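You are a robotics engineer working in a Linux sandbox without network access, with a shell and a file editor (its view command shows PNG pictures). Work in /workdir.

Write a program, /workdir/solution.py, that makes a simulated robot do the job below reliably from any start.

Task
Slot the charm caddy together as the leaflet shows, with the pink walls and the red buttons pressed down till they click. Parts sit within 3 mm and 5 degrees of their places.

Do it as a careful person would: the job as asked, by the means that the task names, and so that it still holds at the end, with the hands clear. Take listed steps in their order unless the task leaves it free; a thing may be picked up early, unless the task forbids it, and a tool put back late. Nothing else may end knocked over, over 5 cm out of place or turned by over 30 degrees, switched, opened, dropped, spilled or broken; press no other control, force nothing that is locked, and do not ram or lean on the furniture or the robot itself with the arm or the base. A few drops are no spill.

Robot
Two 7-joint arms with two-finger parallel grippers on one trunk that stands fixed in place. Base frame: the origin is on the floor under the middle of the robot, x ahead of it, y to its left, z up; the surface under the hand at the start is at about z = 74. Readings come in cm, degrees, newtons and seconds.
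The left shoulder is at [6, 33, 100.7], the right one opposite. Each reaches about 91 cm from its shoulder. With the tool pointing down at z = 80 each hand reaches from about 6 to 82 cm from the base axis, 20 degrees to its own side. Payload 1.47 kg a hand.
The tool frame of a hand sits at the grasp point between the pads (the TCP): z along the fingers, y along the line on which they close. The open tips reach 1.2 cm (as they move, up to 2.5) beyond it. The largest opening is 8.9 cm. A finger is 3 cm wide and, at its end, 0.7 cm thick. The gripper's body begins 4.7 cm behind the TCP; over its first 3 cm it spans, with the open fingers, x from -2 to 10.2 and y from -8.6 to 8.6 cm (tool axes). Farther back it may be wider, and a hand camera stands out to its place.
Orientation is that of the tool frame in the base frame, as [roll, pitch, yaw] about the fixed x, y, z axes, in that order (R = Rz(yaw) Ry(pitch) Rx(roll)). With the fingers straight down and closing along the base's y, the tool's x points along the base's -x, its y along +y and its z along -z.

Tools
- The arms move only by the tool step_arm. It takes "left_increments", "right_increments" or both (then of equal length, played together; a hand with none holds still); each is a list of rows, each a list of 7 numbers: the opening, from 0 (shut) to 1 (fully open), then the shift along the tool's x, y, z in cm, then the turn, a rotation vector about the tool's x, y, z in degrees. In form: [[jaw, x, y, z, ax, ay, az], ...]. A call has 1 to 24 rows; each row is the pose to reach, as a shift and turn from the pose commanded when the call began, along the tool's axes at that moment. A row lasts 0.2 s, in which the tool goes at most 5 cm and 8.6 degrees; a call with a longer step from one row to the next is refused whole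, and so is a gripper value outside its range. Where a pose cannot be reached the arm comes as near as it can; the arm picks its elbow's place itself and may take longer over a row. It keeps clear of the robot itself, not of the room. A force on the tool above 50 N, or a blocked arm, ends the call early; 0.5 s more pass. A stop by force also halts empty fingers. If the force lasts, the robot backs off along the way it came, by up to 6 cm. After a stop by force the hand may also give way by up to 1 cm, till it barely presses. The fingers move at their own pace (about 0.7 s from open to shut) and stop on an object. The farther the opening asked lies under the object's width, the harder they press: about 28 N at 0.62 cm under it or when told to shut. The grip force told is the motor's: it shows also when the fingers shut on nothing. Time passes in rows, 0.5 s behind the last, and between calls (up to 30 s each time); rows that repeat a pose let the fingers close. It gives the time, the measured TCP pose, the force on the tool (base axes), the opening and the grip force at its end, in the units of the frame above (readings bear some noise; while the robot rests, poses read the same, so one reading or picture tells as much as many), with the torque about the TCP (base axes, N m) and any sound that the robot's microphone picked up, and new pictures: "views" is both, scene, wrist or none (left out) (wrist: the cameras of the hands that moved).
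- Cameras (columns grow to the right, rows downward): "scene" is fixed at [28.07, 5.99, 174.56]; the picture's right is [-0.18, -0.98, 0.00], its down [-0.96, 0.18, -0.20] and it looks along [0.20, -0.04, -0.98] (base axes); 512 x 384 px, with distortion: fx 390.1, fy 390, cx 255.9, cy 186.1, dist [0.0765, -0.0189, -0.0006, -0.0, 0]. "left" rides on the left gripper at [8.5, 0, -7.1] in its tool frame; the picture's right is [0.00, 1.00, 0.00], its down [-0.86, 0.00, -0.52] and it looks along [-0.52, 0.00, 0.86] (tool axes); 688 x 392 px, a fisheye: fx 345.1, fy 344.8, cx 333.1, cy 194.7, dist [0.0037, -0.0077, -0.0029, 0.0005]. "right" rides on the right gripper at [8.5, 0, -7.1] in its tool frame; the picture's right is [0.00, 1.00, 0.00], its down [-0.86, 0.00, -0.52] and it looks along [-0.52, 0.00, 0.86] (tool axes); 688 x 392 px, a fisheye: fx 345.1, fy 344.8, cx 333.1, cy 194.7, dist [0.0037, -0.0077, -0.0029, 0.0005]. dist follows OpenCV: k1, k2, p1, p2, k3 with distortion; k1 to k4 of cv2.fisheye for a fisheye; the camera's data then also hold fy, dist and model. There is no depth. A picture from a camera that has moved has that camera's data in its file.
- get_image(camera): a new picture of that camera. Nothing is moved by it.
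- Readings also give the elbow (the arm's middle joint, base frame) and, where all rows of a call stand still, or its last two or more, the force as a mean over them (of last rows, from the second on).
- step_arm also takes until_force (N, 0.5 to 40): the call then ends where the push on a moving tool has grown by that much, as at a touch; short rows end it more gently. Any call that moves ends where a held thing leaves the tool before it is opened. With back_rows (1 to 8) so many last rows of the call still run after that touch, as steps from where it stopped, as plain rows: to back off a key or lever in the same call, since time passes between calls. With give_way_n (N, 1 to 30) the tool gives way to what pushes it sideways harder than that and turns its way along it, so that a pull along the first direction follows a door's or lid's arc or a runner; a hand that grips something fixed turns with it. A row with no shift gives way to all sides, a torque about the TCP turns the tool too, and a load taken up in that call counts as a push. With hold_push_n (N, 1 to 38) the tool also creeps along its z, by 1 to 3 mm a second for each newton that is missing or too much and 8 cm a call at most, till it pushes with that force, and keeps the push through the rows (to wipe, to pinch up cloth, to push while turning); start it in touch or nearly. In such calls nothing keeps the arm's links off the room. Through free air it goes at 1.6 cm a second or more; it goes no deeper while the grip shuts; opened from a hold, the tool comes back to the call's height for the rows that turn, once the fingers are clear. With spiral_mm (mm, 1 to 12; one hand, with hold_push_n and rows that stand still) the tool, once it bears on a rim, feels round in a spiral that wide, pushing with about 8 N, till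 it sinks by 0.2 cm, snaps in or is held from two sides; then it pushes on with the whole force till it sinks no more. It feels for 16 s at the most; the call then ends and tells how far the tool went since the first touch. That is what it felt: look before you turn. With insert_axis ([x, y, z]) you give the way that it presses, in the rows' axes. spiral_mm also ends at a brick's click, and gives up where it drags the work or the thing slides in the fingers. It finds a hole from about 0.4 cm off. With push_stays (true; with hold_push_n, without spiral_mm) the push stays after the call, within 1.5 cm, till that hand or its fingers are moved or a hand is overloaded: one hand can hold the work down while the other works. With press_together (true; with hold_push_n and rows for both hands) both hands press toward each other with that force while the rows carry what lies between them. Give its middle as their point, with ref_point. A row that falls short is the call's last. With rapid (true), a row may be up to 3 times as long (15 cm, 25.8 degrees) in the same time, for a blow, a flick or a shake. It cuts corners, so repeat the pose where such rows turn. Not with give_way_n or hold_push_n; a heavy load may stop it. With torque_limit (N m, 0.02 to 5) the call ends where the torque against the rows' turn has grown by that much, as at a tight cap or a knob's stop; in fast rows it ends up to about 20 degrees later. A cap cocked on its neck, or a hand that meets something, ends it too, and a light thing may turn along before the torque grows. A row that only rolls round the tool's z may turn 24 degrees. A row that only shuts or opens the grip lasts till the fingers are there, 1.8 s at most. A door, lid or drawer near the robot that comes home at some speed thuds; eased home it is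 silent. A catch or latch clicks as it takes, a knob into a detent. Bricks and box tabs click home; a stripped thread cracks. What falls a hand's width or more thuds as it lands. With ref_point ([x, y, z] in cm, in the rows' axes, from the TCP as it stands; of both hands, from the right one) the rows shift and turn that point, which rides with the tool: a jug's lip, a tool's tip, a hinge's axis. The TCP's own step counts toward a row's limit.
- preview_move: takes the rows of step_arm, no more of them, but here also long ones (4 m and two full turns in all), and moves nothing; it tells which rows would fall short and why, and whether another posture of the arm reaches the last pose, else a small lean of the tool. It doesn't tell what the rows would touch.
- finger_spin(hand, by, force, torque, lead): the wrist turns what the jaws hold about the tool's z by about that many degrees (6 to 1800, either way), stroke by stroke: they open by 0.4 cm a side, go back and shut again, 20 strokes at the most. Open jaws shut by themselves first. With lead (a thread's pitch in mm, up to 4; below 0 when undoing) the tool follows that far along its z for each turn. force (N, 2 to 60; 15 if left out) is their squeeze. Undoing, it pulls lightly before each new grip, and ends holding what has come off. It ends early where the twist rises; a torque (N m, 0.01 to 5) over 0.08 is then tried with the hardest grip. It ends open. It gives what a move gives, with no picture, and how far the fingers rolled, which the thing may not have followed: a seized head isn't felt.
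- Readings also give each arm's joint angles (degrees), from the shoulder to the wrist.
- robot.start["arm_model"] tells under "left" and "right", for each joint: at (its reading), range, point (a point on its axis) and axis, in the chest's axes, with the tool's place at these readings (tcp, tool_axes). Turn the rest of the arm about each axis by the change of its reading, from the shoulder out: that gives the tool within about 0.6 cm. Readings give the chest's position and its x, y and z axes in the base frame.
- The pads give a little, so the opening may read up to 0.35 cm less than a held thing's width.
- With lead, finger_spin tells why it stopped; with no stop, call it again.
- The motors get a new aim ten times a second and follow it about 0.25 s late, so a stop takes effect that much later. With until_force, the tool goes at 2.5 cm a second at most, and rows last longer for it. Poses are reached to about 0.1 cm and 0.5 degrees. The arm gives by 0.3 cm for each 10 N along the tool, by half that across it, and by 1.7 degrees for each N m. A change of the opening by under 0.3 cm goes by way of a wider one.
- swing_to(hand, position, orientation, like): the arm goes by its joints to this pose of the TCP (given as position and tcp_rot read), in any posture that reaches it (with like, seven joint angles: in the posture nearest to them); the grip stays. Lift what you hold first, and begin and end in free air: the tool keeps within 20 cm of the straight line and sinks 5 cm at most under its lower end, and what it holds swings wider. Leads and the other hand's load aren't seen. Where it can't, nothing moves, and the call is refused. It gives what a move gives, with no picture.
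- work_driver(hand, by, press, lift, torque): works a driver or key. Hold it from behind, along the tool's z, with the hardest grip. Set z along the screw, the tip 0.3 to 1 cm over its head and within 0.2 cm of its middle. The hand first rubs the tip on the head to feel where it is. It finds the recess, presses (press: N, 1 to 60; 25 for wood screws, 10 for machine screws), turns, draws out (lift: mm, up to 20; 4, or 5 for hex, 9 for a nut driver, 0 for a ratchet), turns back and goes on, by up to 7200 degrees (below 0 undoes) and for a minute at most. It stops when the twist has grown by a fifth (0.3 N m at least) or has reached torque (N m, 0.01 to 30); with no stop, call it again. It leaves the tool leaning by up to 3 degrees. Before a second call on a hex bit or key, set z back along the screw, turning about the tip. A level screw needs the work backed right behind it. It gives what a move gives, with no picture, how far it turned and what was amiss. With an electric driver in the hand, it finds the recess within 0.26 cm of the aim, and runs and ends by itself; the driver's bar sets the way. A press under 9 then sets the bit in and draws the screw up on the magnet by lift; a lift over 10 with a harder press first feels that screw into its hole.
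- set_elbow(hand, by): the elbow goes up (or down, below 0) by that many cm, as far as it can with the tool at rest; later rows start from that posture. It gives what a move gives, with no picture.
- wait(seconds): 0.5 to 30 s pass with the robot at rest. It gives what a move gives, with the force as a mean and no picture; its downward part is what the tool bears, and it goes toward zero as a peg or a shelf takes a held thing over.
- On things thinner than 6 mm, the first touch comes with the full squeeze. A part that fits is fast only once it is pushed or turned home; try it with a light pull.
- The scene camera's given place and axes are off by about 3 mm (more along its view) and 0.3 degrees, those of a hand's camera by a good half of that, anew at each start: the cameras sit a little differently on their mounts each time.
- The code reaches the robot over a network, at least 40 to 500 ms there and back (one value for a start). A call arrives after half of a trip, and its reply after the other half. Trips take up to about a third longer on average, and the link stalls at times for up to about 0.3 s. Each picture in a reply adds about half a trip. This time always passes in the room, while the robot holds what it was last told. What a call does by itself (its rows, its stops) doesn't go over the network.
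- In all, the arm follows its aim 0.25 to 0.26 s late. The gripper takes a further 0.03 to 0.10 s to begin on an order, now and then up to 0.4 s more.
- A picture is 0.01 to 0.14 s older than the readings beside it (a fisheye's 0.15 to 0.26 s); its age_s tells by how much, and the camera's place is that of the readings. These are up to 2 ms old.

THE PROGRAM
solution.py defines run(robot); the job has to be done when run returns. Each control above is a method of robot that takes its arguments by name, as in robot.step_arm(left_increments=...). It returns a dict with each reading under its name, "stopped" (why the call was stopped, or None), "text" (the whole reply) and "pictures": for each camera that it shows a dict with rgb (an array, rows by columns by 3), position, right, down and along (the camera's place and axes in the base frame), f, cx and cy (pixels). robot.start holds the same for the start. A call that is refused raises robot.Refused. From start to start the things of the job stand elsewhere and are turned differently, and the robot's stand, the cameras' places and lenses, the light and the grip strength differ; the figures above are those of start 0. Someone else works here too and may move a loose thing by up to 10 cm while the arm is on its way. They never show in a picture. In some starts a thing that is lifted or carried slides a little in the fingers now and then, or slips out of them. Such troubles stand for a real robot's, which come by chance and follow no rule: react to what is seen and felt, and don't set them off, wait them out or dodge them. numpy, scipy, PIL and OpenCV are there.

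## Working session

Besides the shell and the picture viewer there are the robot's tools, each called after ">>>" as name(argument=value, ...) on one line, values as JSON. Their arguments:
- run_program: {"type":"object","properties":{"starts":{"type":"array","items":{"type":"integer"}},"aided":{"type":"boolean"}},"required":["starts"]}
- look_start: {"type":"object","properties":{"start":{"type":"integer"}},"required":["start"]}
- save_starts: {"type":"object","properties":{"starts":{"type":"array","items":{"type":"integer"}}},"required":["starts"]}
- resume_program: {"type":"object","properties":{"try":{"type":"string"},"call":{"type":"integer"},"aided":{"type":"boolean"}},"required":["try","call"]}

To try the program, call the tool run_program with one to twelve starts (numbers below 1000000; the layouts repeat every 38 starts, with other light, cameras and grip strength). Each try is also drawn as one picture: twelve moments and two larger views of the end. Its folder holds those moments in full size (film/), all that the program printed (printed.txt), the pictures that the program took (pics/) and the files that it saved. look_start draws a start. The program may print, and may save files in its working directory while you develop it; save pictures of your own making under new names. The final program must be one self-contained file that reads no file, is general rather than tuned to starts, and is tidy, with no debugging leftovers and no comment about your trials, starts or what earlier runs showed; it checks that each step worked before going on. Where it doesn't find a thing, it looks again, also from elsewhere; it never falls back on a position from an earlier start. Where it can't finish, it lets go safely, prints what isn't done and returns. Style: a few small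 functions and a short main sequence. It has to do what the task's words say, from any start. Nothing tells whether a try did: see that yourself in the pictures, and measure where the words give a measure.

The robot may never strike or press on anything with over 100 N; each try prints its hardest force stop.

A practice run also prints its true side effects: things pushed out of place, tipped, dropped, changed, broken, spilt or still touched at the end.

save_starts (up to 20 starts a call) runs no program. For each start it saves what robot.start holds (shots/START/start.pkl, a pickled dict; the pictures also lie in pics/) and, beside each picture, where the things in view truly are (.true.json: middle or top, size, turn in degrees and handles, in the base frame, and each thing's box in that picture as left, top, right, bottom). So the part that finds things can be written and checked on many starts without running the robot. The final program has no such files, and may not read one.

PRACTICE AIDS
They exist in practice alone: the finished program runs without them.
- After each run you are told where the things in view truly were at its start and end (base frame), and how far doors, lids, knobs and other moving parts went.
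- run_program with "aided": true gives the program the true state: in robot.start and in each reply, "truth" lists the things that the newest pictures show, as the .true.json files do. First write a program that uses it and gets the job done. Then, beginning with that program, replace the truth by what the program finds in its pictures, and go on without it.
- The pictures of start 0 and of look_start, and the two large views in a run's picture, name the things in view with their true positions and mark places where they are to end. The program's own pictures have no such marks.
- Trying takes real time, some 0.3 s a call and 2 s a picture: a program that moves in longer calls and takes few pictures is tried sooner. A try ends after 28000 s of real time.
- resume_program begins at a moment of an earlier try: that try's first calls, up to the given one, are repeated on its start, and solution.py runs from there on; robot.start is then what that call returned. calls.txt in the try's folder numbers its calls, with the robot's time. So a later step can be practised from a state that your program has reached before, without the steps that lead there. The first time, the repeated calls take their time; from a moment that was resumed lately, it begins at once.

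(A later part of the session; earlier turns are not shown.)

```bash
cd /workdir && cat src/e_steps.py
```

```text
# ---------------------------------------------------------------- the workplace

class Cell:
    """The robot and what it knows of the kit."""

    def __init__(self, robot):
        self.robot, self.reply, self.sounds = robot, robot.start, ""
        self.arms = [Arm(self, "left"), Arm(self, "right")]
        flat = pose(UP * TABLE)

        def racked(shape, y):
            return Part(shape, pose((0, y, TABLE + 1.2)), TABLE + 3)

        self.floor, self.long_rack = Part(FLOOR, flat), Part(LONG_RACK, flat)
        self.groups = [self.floor.group, grouped(racked(LONG_WALL, -2.5), racked(LONG_WALL, 2.5), self.long_rack),
                       grouped(racked(END_WALL, -5), racked(END_WALL, 5), racked(DIVIDER, 0), Part(END_RACK, flat)),
                       [Part(BAR, flat)], [Part(BUTTON, flat)], [Part(BUTTON, flat)]]
        self.parts = [part for group in self.groups for part in group]
        self.back, self.bench = None, None

    def call(self, control, **arguments):
        try:
            reply = getattr(self.robot, control)(**arguments)
        except self.robot.Refused as refusal:
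            raise Trouble(f"the robot refused a move ({refusal})")
        self.reply = {**self.reply, **reply}
        self.sounds += reply.get("heard") or ""

    def picture(self, camera):
        self.call("get_image", camera=camera)
        return self.reply["pictures"][camera]

    def other(self, arm):
        return self.arms[arm is self.arms[0]]

    def standing(self, without=()):
        """The things on the table, not those in a hand."""
        return [part for part in self.parts if part not in without and all(arm.held is not part for arm in self.arms)]

    def carried(self):
        return [Part(arm.held.shape, arm.T @ arm.grip) for arm in self.arms if arm.held]

    def obstacles(self, without=()):
        return np.vstack([apply(part.T, part.shape.points[::3]) for part in self.standing(without)])

    def loose(self, shape=None):
        return [part for part in coloured(self.parts) if shape in (None, part.shape) and part not in self.floor.group]


def travel(cell, arm, goal):
    """Take the hand over everything in between, to goal or as far above it as is safe; False if it gets stuck."""
    start = arm.T
    obstacles = cell.obstacles()
    way = np.linspace(start[:2, 3], goal[:2, 3], 30)
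    near = norm(obstacles[:, None, :2] - way).min(1) < 12
    top = max(TABLE + 8, obstacles[near, 2].max(initial=0)) + 1.5
    points = hand_points(0.0)
    if arm.held:
        slack = 2.0 * UP * arm.held.shape.standing
        points = np.vstack([points, apply(arm.grip, arm.held.shape.corners - slack)])
    rises = [max(0, top - apply(T, points)[:, 2].min()) for T in (start, goal)]
    arrived = (rises[0] < 0.3 or arm.shift(UP * rises[0])) and arm.move(shifted(goal, UP * rises[1]), 3.0)
    arm.raise_elbow()
    return arrived


def park(cell, arm):
    """Take a hand out of the way; by its joints if it is stuck or its forearm has spun over."""
    place = [32, 42 * arm.side, 103]
    yaw = arm.bearing(place) + arm.side * np.clip(arm.wrist_turn(arm.T), 35, 325)
    stuck = norm(arm.T[:3, 3] - place) > 3 and not travel(cell, arm, tool(place, yaw))
    if stuck or (arm.spun_over and not arm.held):
        arm.shift(UP * max(0, 108 - arm.T[2, 3]), until_force=8)
        cell.call("swing_to", hand=arm.name, position=place, orientation=[180, 0, arm.bearing(place)],
                  like=[0, -40, 0, 140, 0, 80, 0])


def go_over(cell, arm, goal):
    """Bring a hand over a pose, with the other hand out of the way."""
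    park(cell, cell.other(arm))
    if (arm.spun_over and not arm.held) or not travel(cell, arm, goal):
        park(cell, arm)
        if not travel(cell, arm, goal):
            raise Trouble("the hand does not get to its place")


def come_down(cell, arm, goal):
    """Come down on a pose from straight above; False if the hand met something."""
    if norm(arm.T[:2, 3] - goal[:2, 3]) > 1.5 or norm(turn_of(inv(arm.T) @ goal)) > 12:
        go_over(cell, arm, goal)
    return arm.move(goal, until_force=4)


# ---------------------------------------------------------------- looking

def overviews(cell, forward):
    """Pictures of the whole work area from both hands and the scene camera."""
    views = []
    for arm in cell.arms:
        place = np.array([50 + forward, 15 * arm.side + 3, 108])
        arm.opening = arm.opening if arm.held else FULL_GAP
        go_over(cell, arm, tool(place, arm.bearing(place) + 22 * arm.side))
        views.append(arm.look())
    park(cell, arm)
    return views + [View(cell.picture("scene"))]


def find_among(cell, group, views, others):
    return find(group, views, others, [part.place for part in others if part.shape is group[0].shape is BUTTON])


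def survey(cell, groups):
    """Find the groups; what is not seen is looked for again from other places."""
    known = [part for part in cell.standing() if all(part not in group for group in groups)]
    for forward in (0, 12, -10):
        views = overviews(cell, forward)
        for group in list(groups):
            if find_among(cell, group, views, known):
                groups = [other for other in groups if other is not group]
                known += group
        if not groups:
            return
    raise Trouble(f"the {groups[0][0].shape.name} was not found")


def follow(cell, group, views, reaches):
    """Bring a group's pose up to date; False if the views don't show it near there."""
    trial, others = copies(group), cell.standing(group) + cell.carried()
    seen = fit(trial, views, reaches) and any((match(trial, view, others) or 0) > 0.55 for view in views)
    if seen:
        move_group(group, trial[0].T @ inv(group[0].T))
    return seen


def sighting(cell, arm, group, reaches=(14, 7, 3, 2)):
    """Look, and follow a group; returns the view, or None if it doesn't show the group."""
    view = arm.look()
    return view if follow(cell, group, [view], reaches) else None


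def views_around(cell, arm, centre, stations):
    """Pictures of a place with the hand turned different ways; a station is a wrist turn and an offset."""
    views = []
    for wound, offset in stations if arm.wrist_turn(arm.T) < 180 else stations[::-1]:
        yaw = arm.bearing(centre) + arm.side * wound
        go_over(cell, arm, tool(apply(pose(centre, yaw), offset), yaw))
        views.append(arm.look())
    return views


def locate(cell, part, near):
    """Find how a part lies near a place, from high up first, then from close by; measure its neighbours too."""
    others = cell.standing([part])

    def circle(centre, offset):
        arm = cell.arms[int(centre[1] < 0)]
        arm.opening = FULL_GAP
        return views_around(cell, arm, centre, [(wound, offset) for wound in (60, 180, 300)])

    views = circle(np.append(near[:2], TABLE), (-8, 0, 24))
    if not find_fallen(part, views, others, near):
        views = overviews(cell, 0) + overviews(cell, 12)
        if not any(find_fallen(part, views, others, place) for place in (near, (58, 22), (58, -22))):
            raise Trouble(f"the {part.shape.name} that fell was not found")
    close = circle(part.middle, (-4, 0, 11))
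    find_fallen(part, close + views[:3], others, part.middle)
    if part.shape is BUTTON:
        read_attitude(part, close)
    for other in coloured(others):
        if other is other.group[0] and not other.doubtful and norm(other.place - part.middle) < 18:
            follow(cell, other.group, [view.ignoring([part]) for view in close], (14, 7, 3, 2))
    part.doubtful = False


def refind(cell, arm, group):
    """Find a group that is no longer where it was."""
    if group[0].handled:
        locate(cell, group[0], group[0].middle)
    elif not find_among(cell, group, [arm.look(), View(cell.picture("scene"))], cell.standing(group)):
        survey(cell, [group])


def watch(cell, arm, part, grasp):
    """Measure a part's group from above and beside a grasp, so that no plate is edge-on; None if it has moved."""
    T = part.T @ grasp
    aside = 5 * T[:3, 1] * np.sign(T[:3, 1] @ (arm.shoulder - T[:3, 3]))
    go_over(cell, arm, tool(T[:3, 3] + aside + UP * 9, yaw_of(T), max(0, lean_of(T))))
    view = sighting(cell, arm, part.group)
    if view is None:
        refind(cell, arm, part.group)
    return view if norm((part.T @ grasp - T)[:3, 3]) < 2 else None


def watch_floor(cell, arm, seat):
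    """Measure the floor and what is on it from the side of a seat, with an arm that holds nothing."""
    arm.opening = FULL_GAP
    for _ in range(4):
        T = lookout(cell, arm, cell.floor.T @ seat)
        if norm(T[:3, 3] - arm.T[:3, 3]) > 6:
            travel(cell, arm, T)
        view = sighting(cell, arm, cell.floor.group)
        if view:
            return view
        refind(cell, arm, cell.floor.group)
    raise Trouble("the floor is not seen clearly")


def measure_grip(cell, arm, side, own):
    """Correct the held part's pose in the hand if a side view and the hand's own show that it has slid."""
    shape, seen, others = arm.held.shape, copies(cell.floor.group), cell.standing()
    fit(seen, [side], (4, 2))
    side.camera = cell.floor.T @ inv(seen[0].T) @ side.camera
    side, own = [view.ignoring(coloured(others, shape.colour)) for view in (side, own)]
    expected = arm.T @ arm.grip

    def merit(slide):
        return (match([Part(shape, expected @ pose(slide))], side, others) or 0) + 0.04 * (not any(slide))

    slides = product(range(-8, 9), [0], range(-3, 2) if shape.standing else [0])
    held = Part(shape, expected @ pose((0, 0, 0) if merit((0, 0, 0)) > 0.9 else max(slides, key=merit)))
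    fit([held], [side], (14, 7, 3), (1, 0, 1, 0, 5, 0))
    if fit([held], [side, own], (6, 3, 2), (1, 0.1, 1, 0, 5, 0)) > 50:
        slid = inv(expected) @ held.T
        if norm(slid[:3, 3]) > 0.25 or norm(turn_of(slid)) > 1:
            arm.grip = arm.grip @ slid


def calibrate(cell, arm):
    """Learn how a hand's camera really sits, from views of the floor with the hand turned different ways."""
    for _ in range(3):
        views = views_around(cell, arm, cell.floor.place, [(30, (-8, 0, 24)), (110, (0, -7, 13)), (250, (0, 7, 13))])
        mount, agreement = fit_mount(cell.floor.group, views)
        if agreement > 0.6 and all((match(cell.floor.group, view) or 1) > 0.6 for view in views):
            arm.mount = mount
            return
        refind(cell, arm, cell.floor.group)
    raise Trouble("the camera's views of the floor disagree")


# ---------------------------------------------------------------- sliding things closer

def slide(cell, part, plan, press):
    """Slide a thing over the table with the fingertips, pressing on it or hooked behind it."""
    arm, grasp = plan.arm, plan.grasp.T
    arm.opening = plan.grasp.opening
    if coloured(part.group) and not part.handled and not watch(cell, arm, part, grasp):
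        return
    come_down(cell, arm, shifted(part.T @ grasp, UP * 1.0))
    touched = not arm.shift(-UP * (1.8 if press else 1.0), 0.3, until_force=3)
    if press and touched:
        arm.shift(-UP * 0.35)
    if press == touched:
        start = arm.T
        arm.move(shifted(plan.goal @ inv(part.T) @ start, -UP * 0.35 * press), 0.6, until_force=15)
        step = arm.T @ inv(start)
        move_group(part.group, pose(step[:3, 3] * [1, 1, 0], yaw_of(step)))
    arm.shift(UP * 7)
    if coloured(part.group) and not part.handled and not sighting(cell, arm, part.group, (25, 12, 5, 2)):
        refind(cell, arm, part.group)


def plan_slide(cell, part, points, yaws, goal):
    return choose(cell, part, touches(part, apply(part.T, points), yaws, LEANS, 7.0), [goal])


def bring_floor(cell):
    """Slide the floor to where both hands can work on it."""
    for _ in range(3):
        goal = floor_goal(cell)
        if np.allclose(goal, cell.floor.T):
            return
        plan = plan_slide(cell, cell.floor, [(0, 0, 1), (3, 0, 1), (-3, 0, 1)], range(0, 360, 45), goal)
        slide(cell, cell.floor, plan, press=True)


def bring_rack(cell):
    """Draw the long walls' rack closer if a wall is out of reach."""
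    rack, arm = cell.long_rack, cell.arms[0]
    for _ in range(3):
        far = np.sign(rack.T[:3, 1] @ (rack.place - arm.shoulder))
        inward = -far * rack.T[:3, 1]
        wall = max(coloured(rack.group), key=lambda part: -inward @ part.place)
        needs = [min(arm.stretch(shifted(wall.T @ grasp.T, inward * way + UP * 3))
                     for grasp in grasps(LONG_WALL) if grasp.cost < 0.75) for way in range(15)]
        if needs[0] < 63.2:
            return
        way = np.argmax(np.array(needs) < 62.2) + 0.5
        behind = apply(inv(rack.T), wall.place)[1] + far * 3.4
        plan = plan_slide(cell, rack, [(0, behind, 4.8)], (90, 270), shifted(rack.T, inward * (way + 1.2)))
        slide(cell, rack, plan, press=False)


def return_rack(cell, home):
    rack = cell.long_rack
    if norm(rack.place - home[:3, 3]) > 2.5:
        slide(cell, rack, plan_slide(cell, rack, [(0, -2.5, 3), (0, 2.5, 3)], (90, 270), home), press=True)


# ---------------------------------------------------------------- picking up and setting down

def take_aim(cell, arm, part, grasp):
    """Bring the open fingers just over a part and measure it; False if it has been moved meanwhile."""
    views = [watch(cell, arm, part, grasp)]
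    if views[0] is None:
        return False
    fit([part], views, (8, 4, 2), (2, 0.3, 0, 0, 0, 2))
    if not come_down(cell, arm, raised(part.T @ grasp, 4)):
        return False
    if lean_of(grasp) > -12:
        planned = part.place
        views.append(sighting(cell, arm, [part]))
        if views[1] is None or norm(part.place - planned) > 0.7:
            return False
        fit([part], views, (3, 2))
    return arm.move(raised(part.T @ grasp, 3.5), until_force=4)


def close_on(arm, part, grasp):
    """Shut the fingers; False, with the fingers open again, if the part is not between them."""
    arm.set_opening(0.0)
    if abs(arm.read("finger_gap") - grasp.width) > 0.25 + 0.06 * grasp.width:
        arm.set_opening(grasp.opening)
        return False
    arm.held, arm.grip, arm.width = part, inv(grasp.T), arm.read("finger_gap")
    arm.grip[[0, 2], 3] = apply(inv(arm.T), part.place)[[0, 2]]
    part.join([])
    part.handled, part.doubtful, part.failures = True, True, []
    return True


def grip(arm, part, grasp):
    """Lower the fingers round a part, shut them and lift it a little; False if that fails."""
    T = part.T @ grasp.T
    if not (arm.move(raised(T, 1), 0.6, until_force=4) and arm.move(raised(T, -grasp.deeper), 0.25, until_force=3)):
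        arm.draw_back(0.1 + tip_length(grasp.width) - tip_length(grasp.opening))
    held = arm.T[2, 3] < T[2, 3] + 0.35 and close_on(arm, part, grasp)
    arm.draw_back(3, 0.8)
    return held


def pick(cell, part, plan):
    """Pick a part up as planned; False if that fails."""
    arm, planned = plan.arm, part.T @ plan.grasp.T
    arm.opening = plan.grasp.opening
    ready = come_down(cell, arm, raised(planned, 3.5)) if part.handled else take_aim(cell, arm, part, plan.grasp.T)
    if not (ready and grip(arm, part, plan.grasp)):
        part.failures.append((arm, planned))
        part.doubtful = part.handled
    return arm.held is part


def lower(arm, place, entry):
    """Lower the held part into a place that it enters at some height; returns how high over it it stops."""
    goal = place @ inv(arm.grip)
    arm.move(shifted(goal, UP * (entry + 0.8)), until_force=4)
    arm.move(shifted(goal, -UP * 0.5), 0.3, until_force=6)
    return arm.T[2, 3] - goal[2, 3]


def release(arm):
    arm.held = None
    arm.set_opening(min(FULL_GAP, arm.width + 1.8))
    arm.shift(UP * 6)


def set_down(cell, arm, attitude):
    """Put the held part on a free patch of the table."""
    part, place = arm.held, free_place(cell, arm, attitude)
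    come_down(cell, arm, shifted(place @ inv(arm.grip), UP * 4))
    lower(arm, place, 1.0)
    part.T, part.above = place, 0.0
    release(arm)


# ---------------------------------------------------------------- after a fall

def hand_over(cell, giver):
    """Pass a wall that is held by its edges to the other hand, which takes it by its faces; False if that fails."""
    taker, wall = cell.other(giver), giver.held
    T, grasp = meeting(cell, giver)
    go_over(cell, giver, T @ inv(giver.grip))
    taker.opening = grasp.opening
    for _ in range(2):
        wall.T = giver.T @ giver.grip
        if not travel(cell, taker, wall.T @ grasp.T @ pose((0, 0, -11))):
            break
        fit([wall], [giver.look(), taker.look()], (20, 10, 5, 2), (1, 1, 1, 8, 8, 8))
        giver.grip, T = inv(giver.T) @ wall.T, wall.T @ grasp.T
        if taker.move(T @ pose((0, 0, -5))) and taker.move(T, 0.8, until_force=4) and close_on(taker, wall, grasp):
            giver.held = None
            giver.set_opening(giver.width + 2)
            giver.move(giver.T @ pose((0, 0, -7)))
            return True
        taker.move(taker.T @ pose((0, 0, -8)))
    return False


def set_right(cell, arm):
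    """Stand a lying wall that a hand has picked up, or give a tipped button a quarter turn toward upright."""
    normal = arm.grip[:3, 1]
    if arm.held.shape is BUTTON:
        set_down(cell, arm, tool((0, 0, 0), 0, -lean_of(arm.T)) @ arm.grip)
    elif abs(normal[1]) < 0.25 and hand_over(cell, arm):
        set_down(cell, cell.other(arm), pose())
    else:
        set_down(cell, arm, tool((0, 0, 0), 0, np.degrees(np.arctan(-normal[0] / normal[2]))) @ arm.grip)


def make_room(cell, part):
    """Set aside what keeps the hands from a part, or draw the part out; False if neither can be done."""
    in_the_way = neighbour_in_the_way(cell, part)
    if in_the_way:
        if pick(cell, *in_the_way):
            set_down(cell, in_the_way[1].arm, pose())
    else:
        plan = plan_drag(cell, part)
        if plan.cost > HOPELESS:
            return False
        part.handled = True
        slide(cell, part, plan, press=True)
    part.doubtful, part.failures = part.handled, []
    return True


# ---------------------------------------------------------------- assembling

def hover(cell, arm, seat):
    """Hold a part just over its seat, with the floor and the grip measured; False if that failed."""
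    floor, other = cell.floor, cell.other(arm)
    for height in (KINDS[arm.held.shape].entry + 5, KINDS[arm.held.shape].entry + 1.4):
        planned = floor.place
        free = come_down(cell, arm, shifted(floor.T @ seat @ inv(arm.grip), UP * height))
        side = watch_floor(cell, other, seat)
        if not free or norm(floor.place - planned) > 1.2:
            return False
        own = arm.look()
        fit(floor.group, [side, own], (4, 2))
        if arm.held.shape is not BUTTON:
            measure_grip(cell, arm, side, own)
    return True


def insert(cell, arm, seat):
    """Put the held part into its seat (in the floor's frame); returns how high it stays, None if it isn't in."""
    kind, cell.sounds = KINDS[arm.held.shape], ""
    for nudge in [(0, 0), (0, 0), (0, 0), (0.25, 0), (-0.25, 0), (0, 0.25), (0, -0.25)]:
        height = kind.entry
        if hover(cell, arm, seat):
            cell.sounds = ""
            height = lower(arm, cell.floor.T @ seat @ pose((*nudge, 0)), kind.entry)
            if kind.clicks and height < kind.entry - 0.2:
                arm.shift(-UP * 1.5, 0.3, until_force=12)
            if "snap" in cell.sounds or height < min(1.5, kind.entry - 0.3):
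                return height
        arm.shift(UP * 1.5, 0.5)
        if arm.load() > 1.7:
            arm.shift(-UP * 1.5, 0.3, until_force=6)
            return height
        arm.shift(UP * (kind.entry + 3 - height), 0.8)
    return None


def press(cell, part, force):
    """Press a part home with the shut fingertips; returns the arm, and how high the part stays over its seat."""
    top = apply(part.T, UP * part.shape.height)
    _, arm, grasp, _ = choose(cell, part, touches(part, [top], (0, 180), LEANS[:5], 0.0), [part.T])
    arm.opening, T = 0.0, part.T @ grasp.T
    come_down(cell, arm, shifted(T, UP * (KINDS[part.shape].entry + 1)))
    for push in (4, force):
        arm.move(shifted(T, -UP * 2), 0.3, until_force=push)
    height = arm.T[2, 3] - T[2, 3]
    arm.shift(UP * 5)
    return arm, height


def confirm(cell, arm, part, height):
    """Make sure, by feel, sound and sight, that a part just let go sits in its seat; press it home if need be."""
    def clicked():
        return "snap" in cell.sounds or not KINDS[part.shape].clicks

    for force in (20, 35):
        if height > 0.25 or not clicked():
            arm, height = press(cell, part, force)
    seat = inv(cell.floor.T) @ part.T
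    if -0.6 < height < 0.35 and clicked():
        if (match([part], watch_floor(cell, cell.other(arm), seat), cell.standing([part])) or 0) > 0.55:
            return True
    part.join([])
    locate(cell, part, part.middle)
    if clicked() and norm(part.middle - apply(cell.floor.T @ seat, part.shape.middle)) < 0.35:
        part.T = cell.floor.T @ seat
        part.join(cell.floor.group)
    return part in cell.floor.group


def fit_part(cell, arm, seat):
    """Take the held part to its seat (in the floor's frame); False if it isn't there in the end."""
    part, floor = arm.held, cell.floor
    height = insert(cell, arm, seat)
    if height is None:
        set_down(cell, arm, pose())
        return False
    release(arm)
    part.T, part.above, part.doubtful = floor.T @ seat, 0.0, False
    part.join(floor.group)
    return confirm(cell, arm, part, height)


def attempt(cell, shape):
    """Take one step toward fitting a part of some kind; True once it is in its seat."""
    for part in cell.loose():
        if part.doubtful:
            locate(cell, part, part.middle)
    part = min(cell.loose(shape), key=lambda part: (not part.handled, part.upright, norm(part.place - cell.floor.place)))
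    plan = plan_pick(cell, part)
    if plan.cost > HOPELESS and len(part.group) == 1 and make_room(cell, part):
        return False
    seat = None if plan.goal is None else inv(cell.floor.T) @ plan.goal
    if not pick(cell, part, plan):
        return False
    return set_right(cell, plan.arm) if seat is None else fit_part(cell, plan.arm, seat)


def install(cell, shape):
    for _ in range(14):
        try:
            if attempt(cell, shape):
                return
        except Dropped as drop:
            release(drop.arm)
    raise Trouble(f"the {shape.name} could not be fitted")


def assemble(cell):
    survey(cell, cell.groups)
    cell.back = cell.obstacles()[:, 0].max() + 3
    cell.bench = cv2.convexHull(cell.obstacles()[:, :2].astype(np.float32))
    rack_home = cell.long_rack.T
    bring_rack(cell)
    drawn = cell.long_rack.T @ inv(rack_home)
    bring_floor(cell)
    for arm in cell.arms[::-1]:
        calibrate(cell, arm)
    for shape, kind in KINDS.items():
        for _ in kind.seats:
            install(cell, shape)
        if shape is LONG_WALL:
            return_rack(cell, inv(drawn) @ cell.long_rack.T)


def run(robot):
    cell = Cell(robot)
    try:
        assemble(cell)
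    except Trouble as trouble:
        left_over = [part.shape.name for shape in KINDS for part in cell.loose(shape)]
        print(f"Not finished: {trouble}. Still to be fitted: {', '.join(left_over) or 'nothing else'}.")
    for arm in sorted(cell.arms, key=lambda arm: arm.held is None):
        with suppress(Trouble):
            if arm.held:
                set_down(cell, arm, pose(yaw=-yaw_of(arm.T)) @ arm.T @ arm.grip)
            park(cell, arm)
```

```bash
cd /workdir && cat src/d_plan.py
```

```text
# ---------------------------------------------------------------- planning

Kind = namedtuple("Kind", "seats entry width clicks")
KINDS = {
    LONG_WALL: Kind([pose((0, y, 0.1)) for y in (-4, 4)], 0.9, 0.6, True),
    DIVIDER: Kind([pose((0, 0, 1), 90)], 5.0, 0.6, False),
    END_WALL: Kind([pose((x, 0, 1), 90) for x in (-7.2, 7.2)], 5.0, 0.6, False),
    BAR: Kind([pose((0, 0, 11.4))], 1.8, 2.6, False),
    BUTTON: Kind([pose((x, 0, 12.4)) for x in (-7.2, 7.2)], 0.8, 2.1, True),
}
# For each wall: how high the fingertips are in a full and in a shallow grip, and how far along it they may be.
WALL_GRIPS = {LONG_WALL: (2.9, 4.8, (0, 3.5, 6.5)), DIVIDER: (3.6, 4.1, (0, 0.7, 2, 3.5)), END_WALL: (7.5, 9.0, (0,))}
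LEANS = (0, -10, 10, -20, 20, -27, 27, -34, 34, -41, 41)
HOPELESS = 25

# T is the tool's pose in the part's frame; the fingers shut from opening to width, and may go deeper than T.
Grasp = namedtuple("Grasp", "cost T opening width deeper", defaults=[0.0])
Plan = namedtuple("Plan", "cost arm grasp goal")


def sine(degrees):
    return abs(np.sin(np.radians(degrees)))


def tips_at(point, yaw, lean, gap, sideways=0.0):
    """The tool pose whose fingertips' edge passes through a point."""
    T = tool(point, yaw, lean)
    return shifted(T, -T[:3, :3] @ [sideways, 0, tip_length(gap)])


@lru_cache(None)
def grasps(shape):
    """The ways to grip a part so that it can go straight to its seat."""
    width, found = KINDS[shape].width, []
    for yaw, lean in product(range(0, 360, 20 if shape is BUTTON else 180), LEANS):
        cost = (lean / 30) ** 2 + 0.3 * (lean < -10)
        if shape.standing:
            full, shallow, offsets = WALL_GRIPS[shape]
            for along, (height, opening, extra) in product(
                    {*offsets, *np.negative(offsets)}, ((full, 2.6, 0), (full, 2.0, 0.5), (shallow, 1.5, 8))):
                T = tips_at((along, 0, height), yaw, lean, width)
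                found.append(Grasp(cost + extra + 0.5 * abs(along - 1.5 * T[0, 2]), T, opening, width))
        elif abs(lean) <= 27:
            sideways = -0.6 * np.sign(lean)
            for along, (room_left, extra) in product((0, -2, 2, -3.5, 3.5) if shape is BAR else (0,), ((1.8, 0), (0.9, 4))):
                T = tips_at((along, 0, 0.15 + 0.7 * sine(lean)), yaw, lean, width, sideways)
                found.append(Grasp(4 * cost + extra + 0.3 * abs(sideways) + 0.15 * along ** 2, T, width + room_left, width))
    return found


def edge_grasps(wall):
    """The ways to pinch a lying wall from above, across two opposite edges or its peg."""
    shape = wall.shape
    if shape is END_WALL:
        spans = [((-0.3, 0, 12.15), (0.3, 0, 12.15))]
    else:
        offsets = (0, 6.6, -6.6, 8.3, -8.3) if shape is LONG_WALL else (0, 3.2, -3.2, 5.2, -5.2)
        spans = [((x, 0, shape.height - 5), (x, 0, shape.height)) for x in offsets]
    for span, turn, lean, (room_left, extra) in product(spans, (90, 270), LEANS[:9], ((2.0, 0), (0.9, 4))):
        a, b = apply(wall.T, span)
        if abs(wall.T[2, 1]) > 0.6 and (shape is not END_WALL or abs(lean) <= 10):
            width = round(norm((b - a)[:2]) + shape.thickness * abs(unit(b - a)[2]), 1)
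            point = np.append((a + b)[:2] / 2, min(a[2], b[2]) - 0.2 + 1.3 * sine(lean))
            T = tips_at(point, np.degrees(np.arctan2(*(b - a)[1::-1])) + turn, lean, width)
            x = abs(span[0][0])
            cost = 8 + extra + (lean / 15) ** 2 + (x == 0) + 4 * (x > shape.extent[0] - 1)
            yield Grasp(cost, inv(wall.T) @ T, width + room_left, width, 0.7)


def corner_grasps(shape):
    """The ways to take a wall from the other hand."""
    for side, yaw, lean in product((-1, 0, 1), (0, 180), (0, -20, 20, -45, 45)):
        T = tips_at((side * (shape.extent[0] - 2), 0, 3.3), yaw, lean, shape.thickness)
        palm = apply(T, [(x, 0, -3.5) for x in range(-3, 4)])
        if T[0, 2] * side <= 0 and all(depth_in(shape.rings[0][:, ::2], point[::2]) < -0.5 for point in palm):
            yield Grasp(abs(side) + (lean / 30) ** 2 + (lean < 0), T, 3.0, shape.thickness)


def tipping_grasps(button):
    """Leaning grips of a tipped button; leaning the other way brings it nearer to upright."""
    axis = button.T[:3, 2]
    on_side = abs(axis[2]) < 0.5
    point = button.middle - UP * (0.5 if on_side else 0.15)
    heading = np.degrees(np.arctan2(axis[1], axis[0]))
    for yaw, lean in [(heading, 35), (heading + 180, -35)] if on_side else product(range(0, 360, 20), (35, -35)):
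        yield Grasp(0, inv(button.T) @ tips_at(point, yaw, lean, 2.1, -0.6 * np.sign(lean)), 4.0, 2.1)


def touches(part, points, yaws, leans, gap):
    """The ways to set the fingertips on one of some points (base frame) of a part."""
    for point, yaw, lean in product(points, yaws, leans):
        T = tips_at(point + UP * 1.3 * sine(lean), yaw_of(part.T) + yaw, lean, gap)
        yield Grasp((lean / 30) ** 2 + 0.1 * norm((point - part.middle)[:2]), inv(part.T) @ T, gap, gap)


class Relief:
    """Maps of how high some parts rise over each square millimetre, and within growing margins around it."""
    GROWTH = (1, 2, 2, 2, 3, 4, 5, 6)

    def __init__(self, parts):
        points = np.vstack([apply(part.T, part.shape.skin) for part in parts])
        self.origin = points[:, :2].min(0) - 3
        cells = ((points[:, :2] - self.origin) * 10).astype(int)
        self.last = cells.max(0) + 30
        maps = [np.zeros(self.last + 1, np.float32)]
        np.maximum.at(maps[0], tuple(cells.T), points[:, 2])
        for radius in self.GROWTH:
            maps.append(cv2.dilate(maps[-1], cv2.getStructuringElement(cv2.MORPH_ELLIPSE, (2 * radius + 1,) * 2)))
        self.maps = np.dstack(maps[1:])

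    def heights(self, points):
        return self.maps[tuple(np.clip((points[:, :2] - self.origin) * 10, 0, self.last).astype(int).T)]

    def clearance(self, points):
        """How far the points keep from the parts; below 0 if they would come to rest on one well short."""
        over = 2 * (np.min(points[:, 2:] - self.heights(points), 0) + 0.3)
        return max(over[0], -1) if over[0] < 0 else np.hypot(np.cumsum(self.GROWTH) / 10 - 0.1, np.maximum(over, 0)).min()


def reach_cost(arm, T, lift):
    """0 for a comfortable pose, over 20 for one out of reach."""
    turn, tilt = arm.wrist_turn(T), np.degrees(np.arccos(np.clip(-T[2, 2], -1, 1)))
    return (5 * max(0, arm.stretch(T) - 62) ** 2 + 0.3 * max(0, arm.stretch(shifted(T, UP * lift)) - 63) ** 2
            + (max(0, 25 + 25 * abs(T[2, 1]) - min(turn, 360 - turn)) / 5) ** 2
            + min(8, (max(0, 10 - arm.wrist_bend(T)) / 8) ** 2) + (max(0, tilt - 46) / 4) ** 2)


def pose_cost(cell, arm, T, hand, relief, lift=8):
    """The cost of reaching a pose and of coming near the parts, the table and what stands behind the kit."""
    cost = reach_cost(arm, T, lift)
    if cost < 200:
        points = apply(T, hand)
        free = relief.clearance(points)
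        behind = np.min(cell.back + 0.55 * (points[:, 2] - TABLE) - points[:, 0])
        cost += 25 * max(0, 0.8 - free) ** 2 + 0.3 * max(0, 2.5 - free) + min(6.0, 0.5 * max(0, 1 - behind) ** 2)
        cost += 40 * max(0, TABLE - 0.3 - np.min(points[:, 2] - 1.3 * (hand[:, 2] < -2)))
    return cost


def choose(cell, part, options, goals, without=()):
    """The best plan for taking a part to one of some goals, were some others not there."""
    relief = Relief(cell.standing([*without, part] if part.shape.colour else part.group))
    best = Plan(np.inf, None, None, None)
    for grasp, arm in product(sorted(options, key=lambda grasp: grasp.cost), cell.arms):
        T = part.T @ grasp.T
        cost = grasp.cost + 0.02 * max(0, 5 - arm.side * T[1, 3])
        if cost < best.cost:
            cost += sum(12 for other, failed in part.failures if other is arm and norm(turn_of(inv(failed) @ T)) < 25)
            cost += pose_cost(cell, arm, T, hand_points(grasp.opening, grasp.width), relief, 13 if part.shape is DIVIDER else 8)
        for goal in goals:
            if cost < best.cost:
                total = cost + 0.002 * abs(arm.wrist_turn(goal @ grasp.T) - arm.wrist_turn(T))
                if goal is not part.T:
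                    total += pose_cost(cell, arm, goal @ grasp.T, hand_points(max(grasp.opening, 2.4)), relief)
                best = Plan(total, arm, grasp, goal) if total < best.cost else best
    return best


def plan_pick(cell, part, without=()):
    """The best way to take a part: to its seat, or, with no goal, to set it right first."""
    shape, floor = part.shape, cell.floor.T
    seat = max(open_seats(cell, shape), key=lambda seat: (floor @ seat)[0, 3])
    goals = [floor @ seat @ pose(yaw=yaw) for yaw in range(0, 360, 30 if shape is BUTTON else 180)]
    direct = choose(cell, part, grasps(shape), goals, without)
    if part.upright or shape is BAR:
        return direct
    righting = choose(cell, part, (edge_grasps if shape.standing else tipping_grasps)(part), [part.T], without)
    return min(direct, righting._replace(goal=None), key=lambda plan: plan.cost)


def neighbour_in_the_way(cell, part):
    """A loose part that keeps the hands from another, and the plan for gripping it; None if there is none."""
    near = [other for other in cell.loose() if other is not part and other.upright
            and norm((other.middle - part.middle)[:2]) < 7 + max(other.shape.extent[0], part.shape.extent[0])]
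    if near and plan_pick(cell, part, near).cost < HOPELESS:
        for other in sorted(near, key=lambda other: (plan_pick(cell, part, [other]).cost, norm(other.middle - part.middle))):
            plan = choose(cell, other, grasps(other.shape), [other.T])
            if plan.cost < HOPELESS:
                return other, plan
    return None


def plan_drag(cell, part):
    """The best way to draw a part with the fingertips to where it has more room."""
    relief, body = Relief(cell.standing([part])), apply(part.T, part.shape.points)
    core, ways = body + 0.25 * (part.middle - body) + UP * 0.2, []
    for heading in range(0, 360, 10):
        for way in np.outer(range(1, 15), pose(yaw=heading)[:3, 0]):
            if relief.clearance(core + way) < 0:
                break
            if norm(way) > 2.5 and depth_in(cell.bench, part.middle + way) > min(2, depth_in(cell.bench, part.middle)):
                cramped = np.mean(relief.heights(body + way) > TABLE)
                ways.append((10 * cramped + 0.1 * norm((part.middle + way)[:2] - (54, 0)) + 0.05 * norm(way), tuple(way)))
    spots = part.middle + np.outer((0, -0.3, 0.3, -0.6, 0.6), part.shape.extent[0] * part.T[:3, 0])
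    spots[:, 2] = Relief([part]).heights(spots)[:, 2]
    options = touches(part, spots, range(0, 360, 45), LEANS, 0.0)
    return choose(cell, part, options, [shifted(part.T, way) for _, way in sorted(ways)[:3]])


def lookout(cell, arm, place):
    """A pose from which an arm's camera sees the face of a part at place, clear of the other arm."""
    relief, busy = Relief(cell.standing()), cell.other(arm).footprint(cell.other(arm).T)

    def cost(T):
        facing = abs(unit(T[:2, 2]) @ place[:2, 1])
        apart = norm(arm.footprint(T)[:, None] - busy).min()
        return pose_cost(cell, arm, T, hand_points(FULL_GAP), relief, 0) + 12 * (1 - facing) ** 2 + 0.3 * max(0, 23 - apart) ** 2

    return min((tool(apply(pose((*place[:2, 3], 98), yaw), (-25, 0, 0)), yaw, -27) for yaw in range(0, 360, 10)), key=cost)


def meeting(cell, giver):
    """How the other hand takes a wall over: the wall's pose, and that hand's grasp."""
    taker, giving = cell.other(giver), inv(giver.grip)
    hand = KDTree(apply(giving, hand_points(round(giver.width, 1))))
    options = []
    for grasp in corner_grasps(giver.held.shape):
        taking = grasp.T
        cost = grasp.cost + 3 * max(0, 3.5 - hand.query(apply(taking, hand_points(grasp.opening)))[0].min()) ** 2
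        across, up = unit(taking[:3, 2] - giving[:3, 2]), -unit(taking[:3, 2] + giving[:3, 2])
        between = pose(taking[:3, 3])
        between[:3, :3] = np.transpose([np.cross(across, up), across, up])
        for yaw in range(-40, 41, 10):
            T = pose((52, 0, 100), 90 + 90 * taker.side + yaw) @ inv(between)
            options.append((cost + (yaw / 30) ** 2 + reach_cost(giver, T @ giving, 0) + reach_cost(taker, T @ taking, 0), T, grasp))
    return min(options, key=lambda option: option[0])[1:]


def free_place(cell, arm, attitude):
    """Where the held part can be set down in an attitude, with room around it."""
    shape, obstacles, relief = arm.held.shape, cell.obstacles(), Relief(cell.standing())
    rest = shifted(attitude, -apply(attitude, shape.middle))
    rest[2, 3] += TABLE - apply(rest, shape.corners)[:, 2].min()
    spots = np.array([pose((*spot, 0), yaw) for spot in product(range(38, 72, 2), range(-24, 32, 2))
                      if depth_in(cell.bench, spot) > 0.3 * shape.extent[0] for yaw in range(0, 360, 30)])
    tools, tall = spots @ rest @ inv(arm.grip), np.vstack([obstacles[obstacles[:, 2] > TABLE + 5], (0, 0, 0)])
    costs = 0.3 * np.maximum(0, 5 - room(spots, shape, obstacles)) ** 2 + 0.1 * np.maximum(0, 8 - room(spots, shape, tall)) ** 2
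    costs += 0.05 * norm(spots[:, :2, 3] - (52, 0)) + [reach_cost(arm, T, 6) for T in tools]
    hand = hand_points(round(arm.width + 2, 1))
    return spots[min(np.argsort(costs)[:200], key=lambda i: costs[i] + pose_cost(cell, arm, tools[i], hand, relief))] @ rest


def open_seats(cell, shape):
    """The seats (in the floor's frame) that no part fills yet."""
    filled = [part.place for part in cell.floor.group if part.shape is shape]
    return [seat for seat in KINDS[shape].seats
            if all(norm(apply(cell.floor.T, seat[:3, 3]) - place) > 2 for place in filled)]


def floor_cost(cell, floors):
    """For each floor pose, how much leaning and stretching the hands need to fill its seats."""
    left, right = cell.arms
    cost = 0
    for shape, arms in ((LONG_WALL, [left]), (END_WALL, [right]), (BAR, cell.arms)):
        options = [grasp for grasp in grasps(shape) if abs(yaw_of(grasp.T)) < 90 and grasp.cost < 3.5]
        for seat in KINDS[shape].seats:
            cost += np.min([grasp.cost + np.maximum(0, arm.stretch(floors @ shifted(seat, UP * 6) @ grasp.T) - 61) ** 2
                            for grasp in options for arm in arms], 0)
    return cost


def room(poses, shape, obstacles):
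    """For each level pose of a shape, the distance from its rim to the nearest obstacle."""
    points = np.unique(np.round(obstacles[:, :2] * 2) / 2, axis=0)
    beyond = [np.maximum(np.abs(poses[:, :2, i] @ points.T - np.sum(poses[:, :2, i] * poses[:, :2, 3], 1)[:, None]) - half, 0)
              for i, half in enumerate(shape.extent)]
    return np.hypot(*beyond).min(1)


def floor_goal(cell):
    """The best place that the floor can slide to."""
    floor = cell.floor
    obstacles = cell.obstacles(floor.group)
    steps = np.array([(0, 0, 0)] + [(x - floor.place[0], y - floor.place[1], turn) for x, y, turn in product(
        np.arange(54, 76, 1.5), np.arange(-12, 18, 1.5), range(-75, 76, 15))])

    def slid(steps):
        floors = np.tile(floor.T, (len(steps), 1, 1))
        floors[:, :3, :3] = Rotation.from_euler("z", steps[:, 2:], degrees=True).as_matrix() @ floor.T[:3, :3]
        floors[:, :2, 3] += steps[:, :2]
        return floors

    margin = min(1.2, 0.8 * room(floor.T[None], FLOOR, obstacles)[0])
    for share in np.linspace(1, 0.1, 10):
        steps = steps[room(slid(steps * share), FLOOR, obstacles) >= margin]
    floors = slid(steps)
    tall = obstacles[obstacles[:, 2] > TABLE + 7.5]
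    cost = floor_cost(cell, floors) + 1.0 * np.any(steps, 1) + 0.01 * norm(steps[:, :2]) + 0.003 * np.abs(steps[:, 2])
    cost += 0.1 * np.maximum(0, 3 - room(floors, FLOOR, obstacles)) ** 2 + 0.03 * np.maximum(0, 7 - room(floors, FLOOR, tall)) ** 2
    for shape, needed in ((BAR, 8.0), (BUTTON, 4.0)):
        for part in cell.loose(shape):
            cost += 0.2 * np.maximum(0, needed - room(floors, FLOOR, part.place[None])) ** 2
    return floors[cost.argmin()]
```

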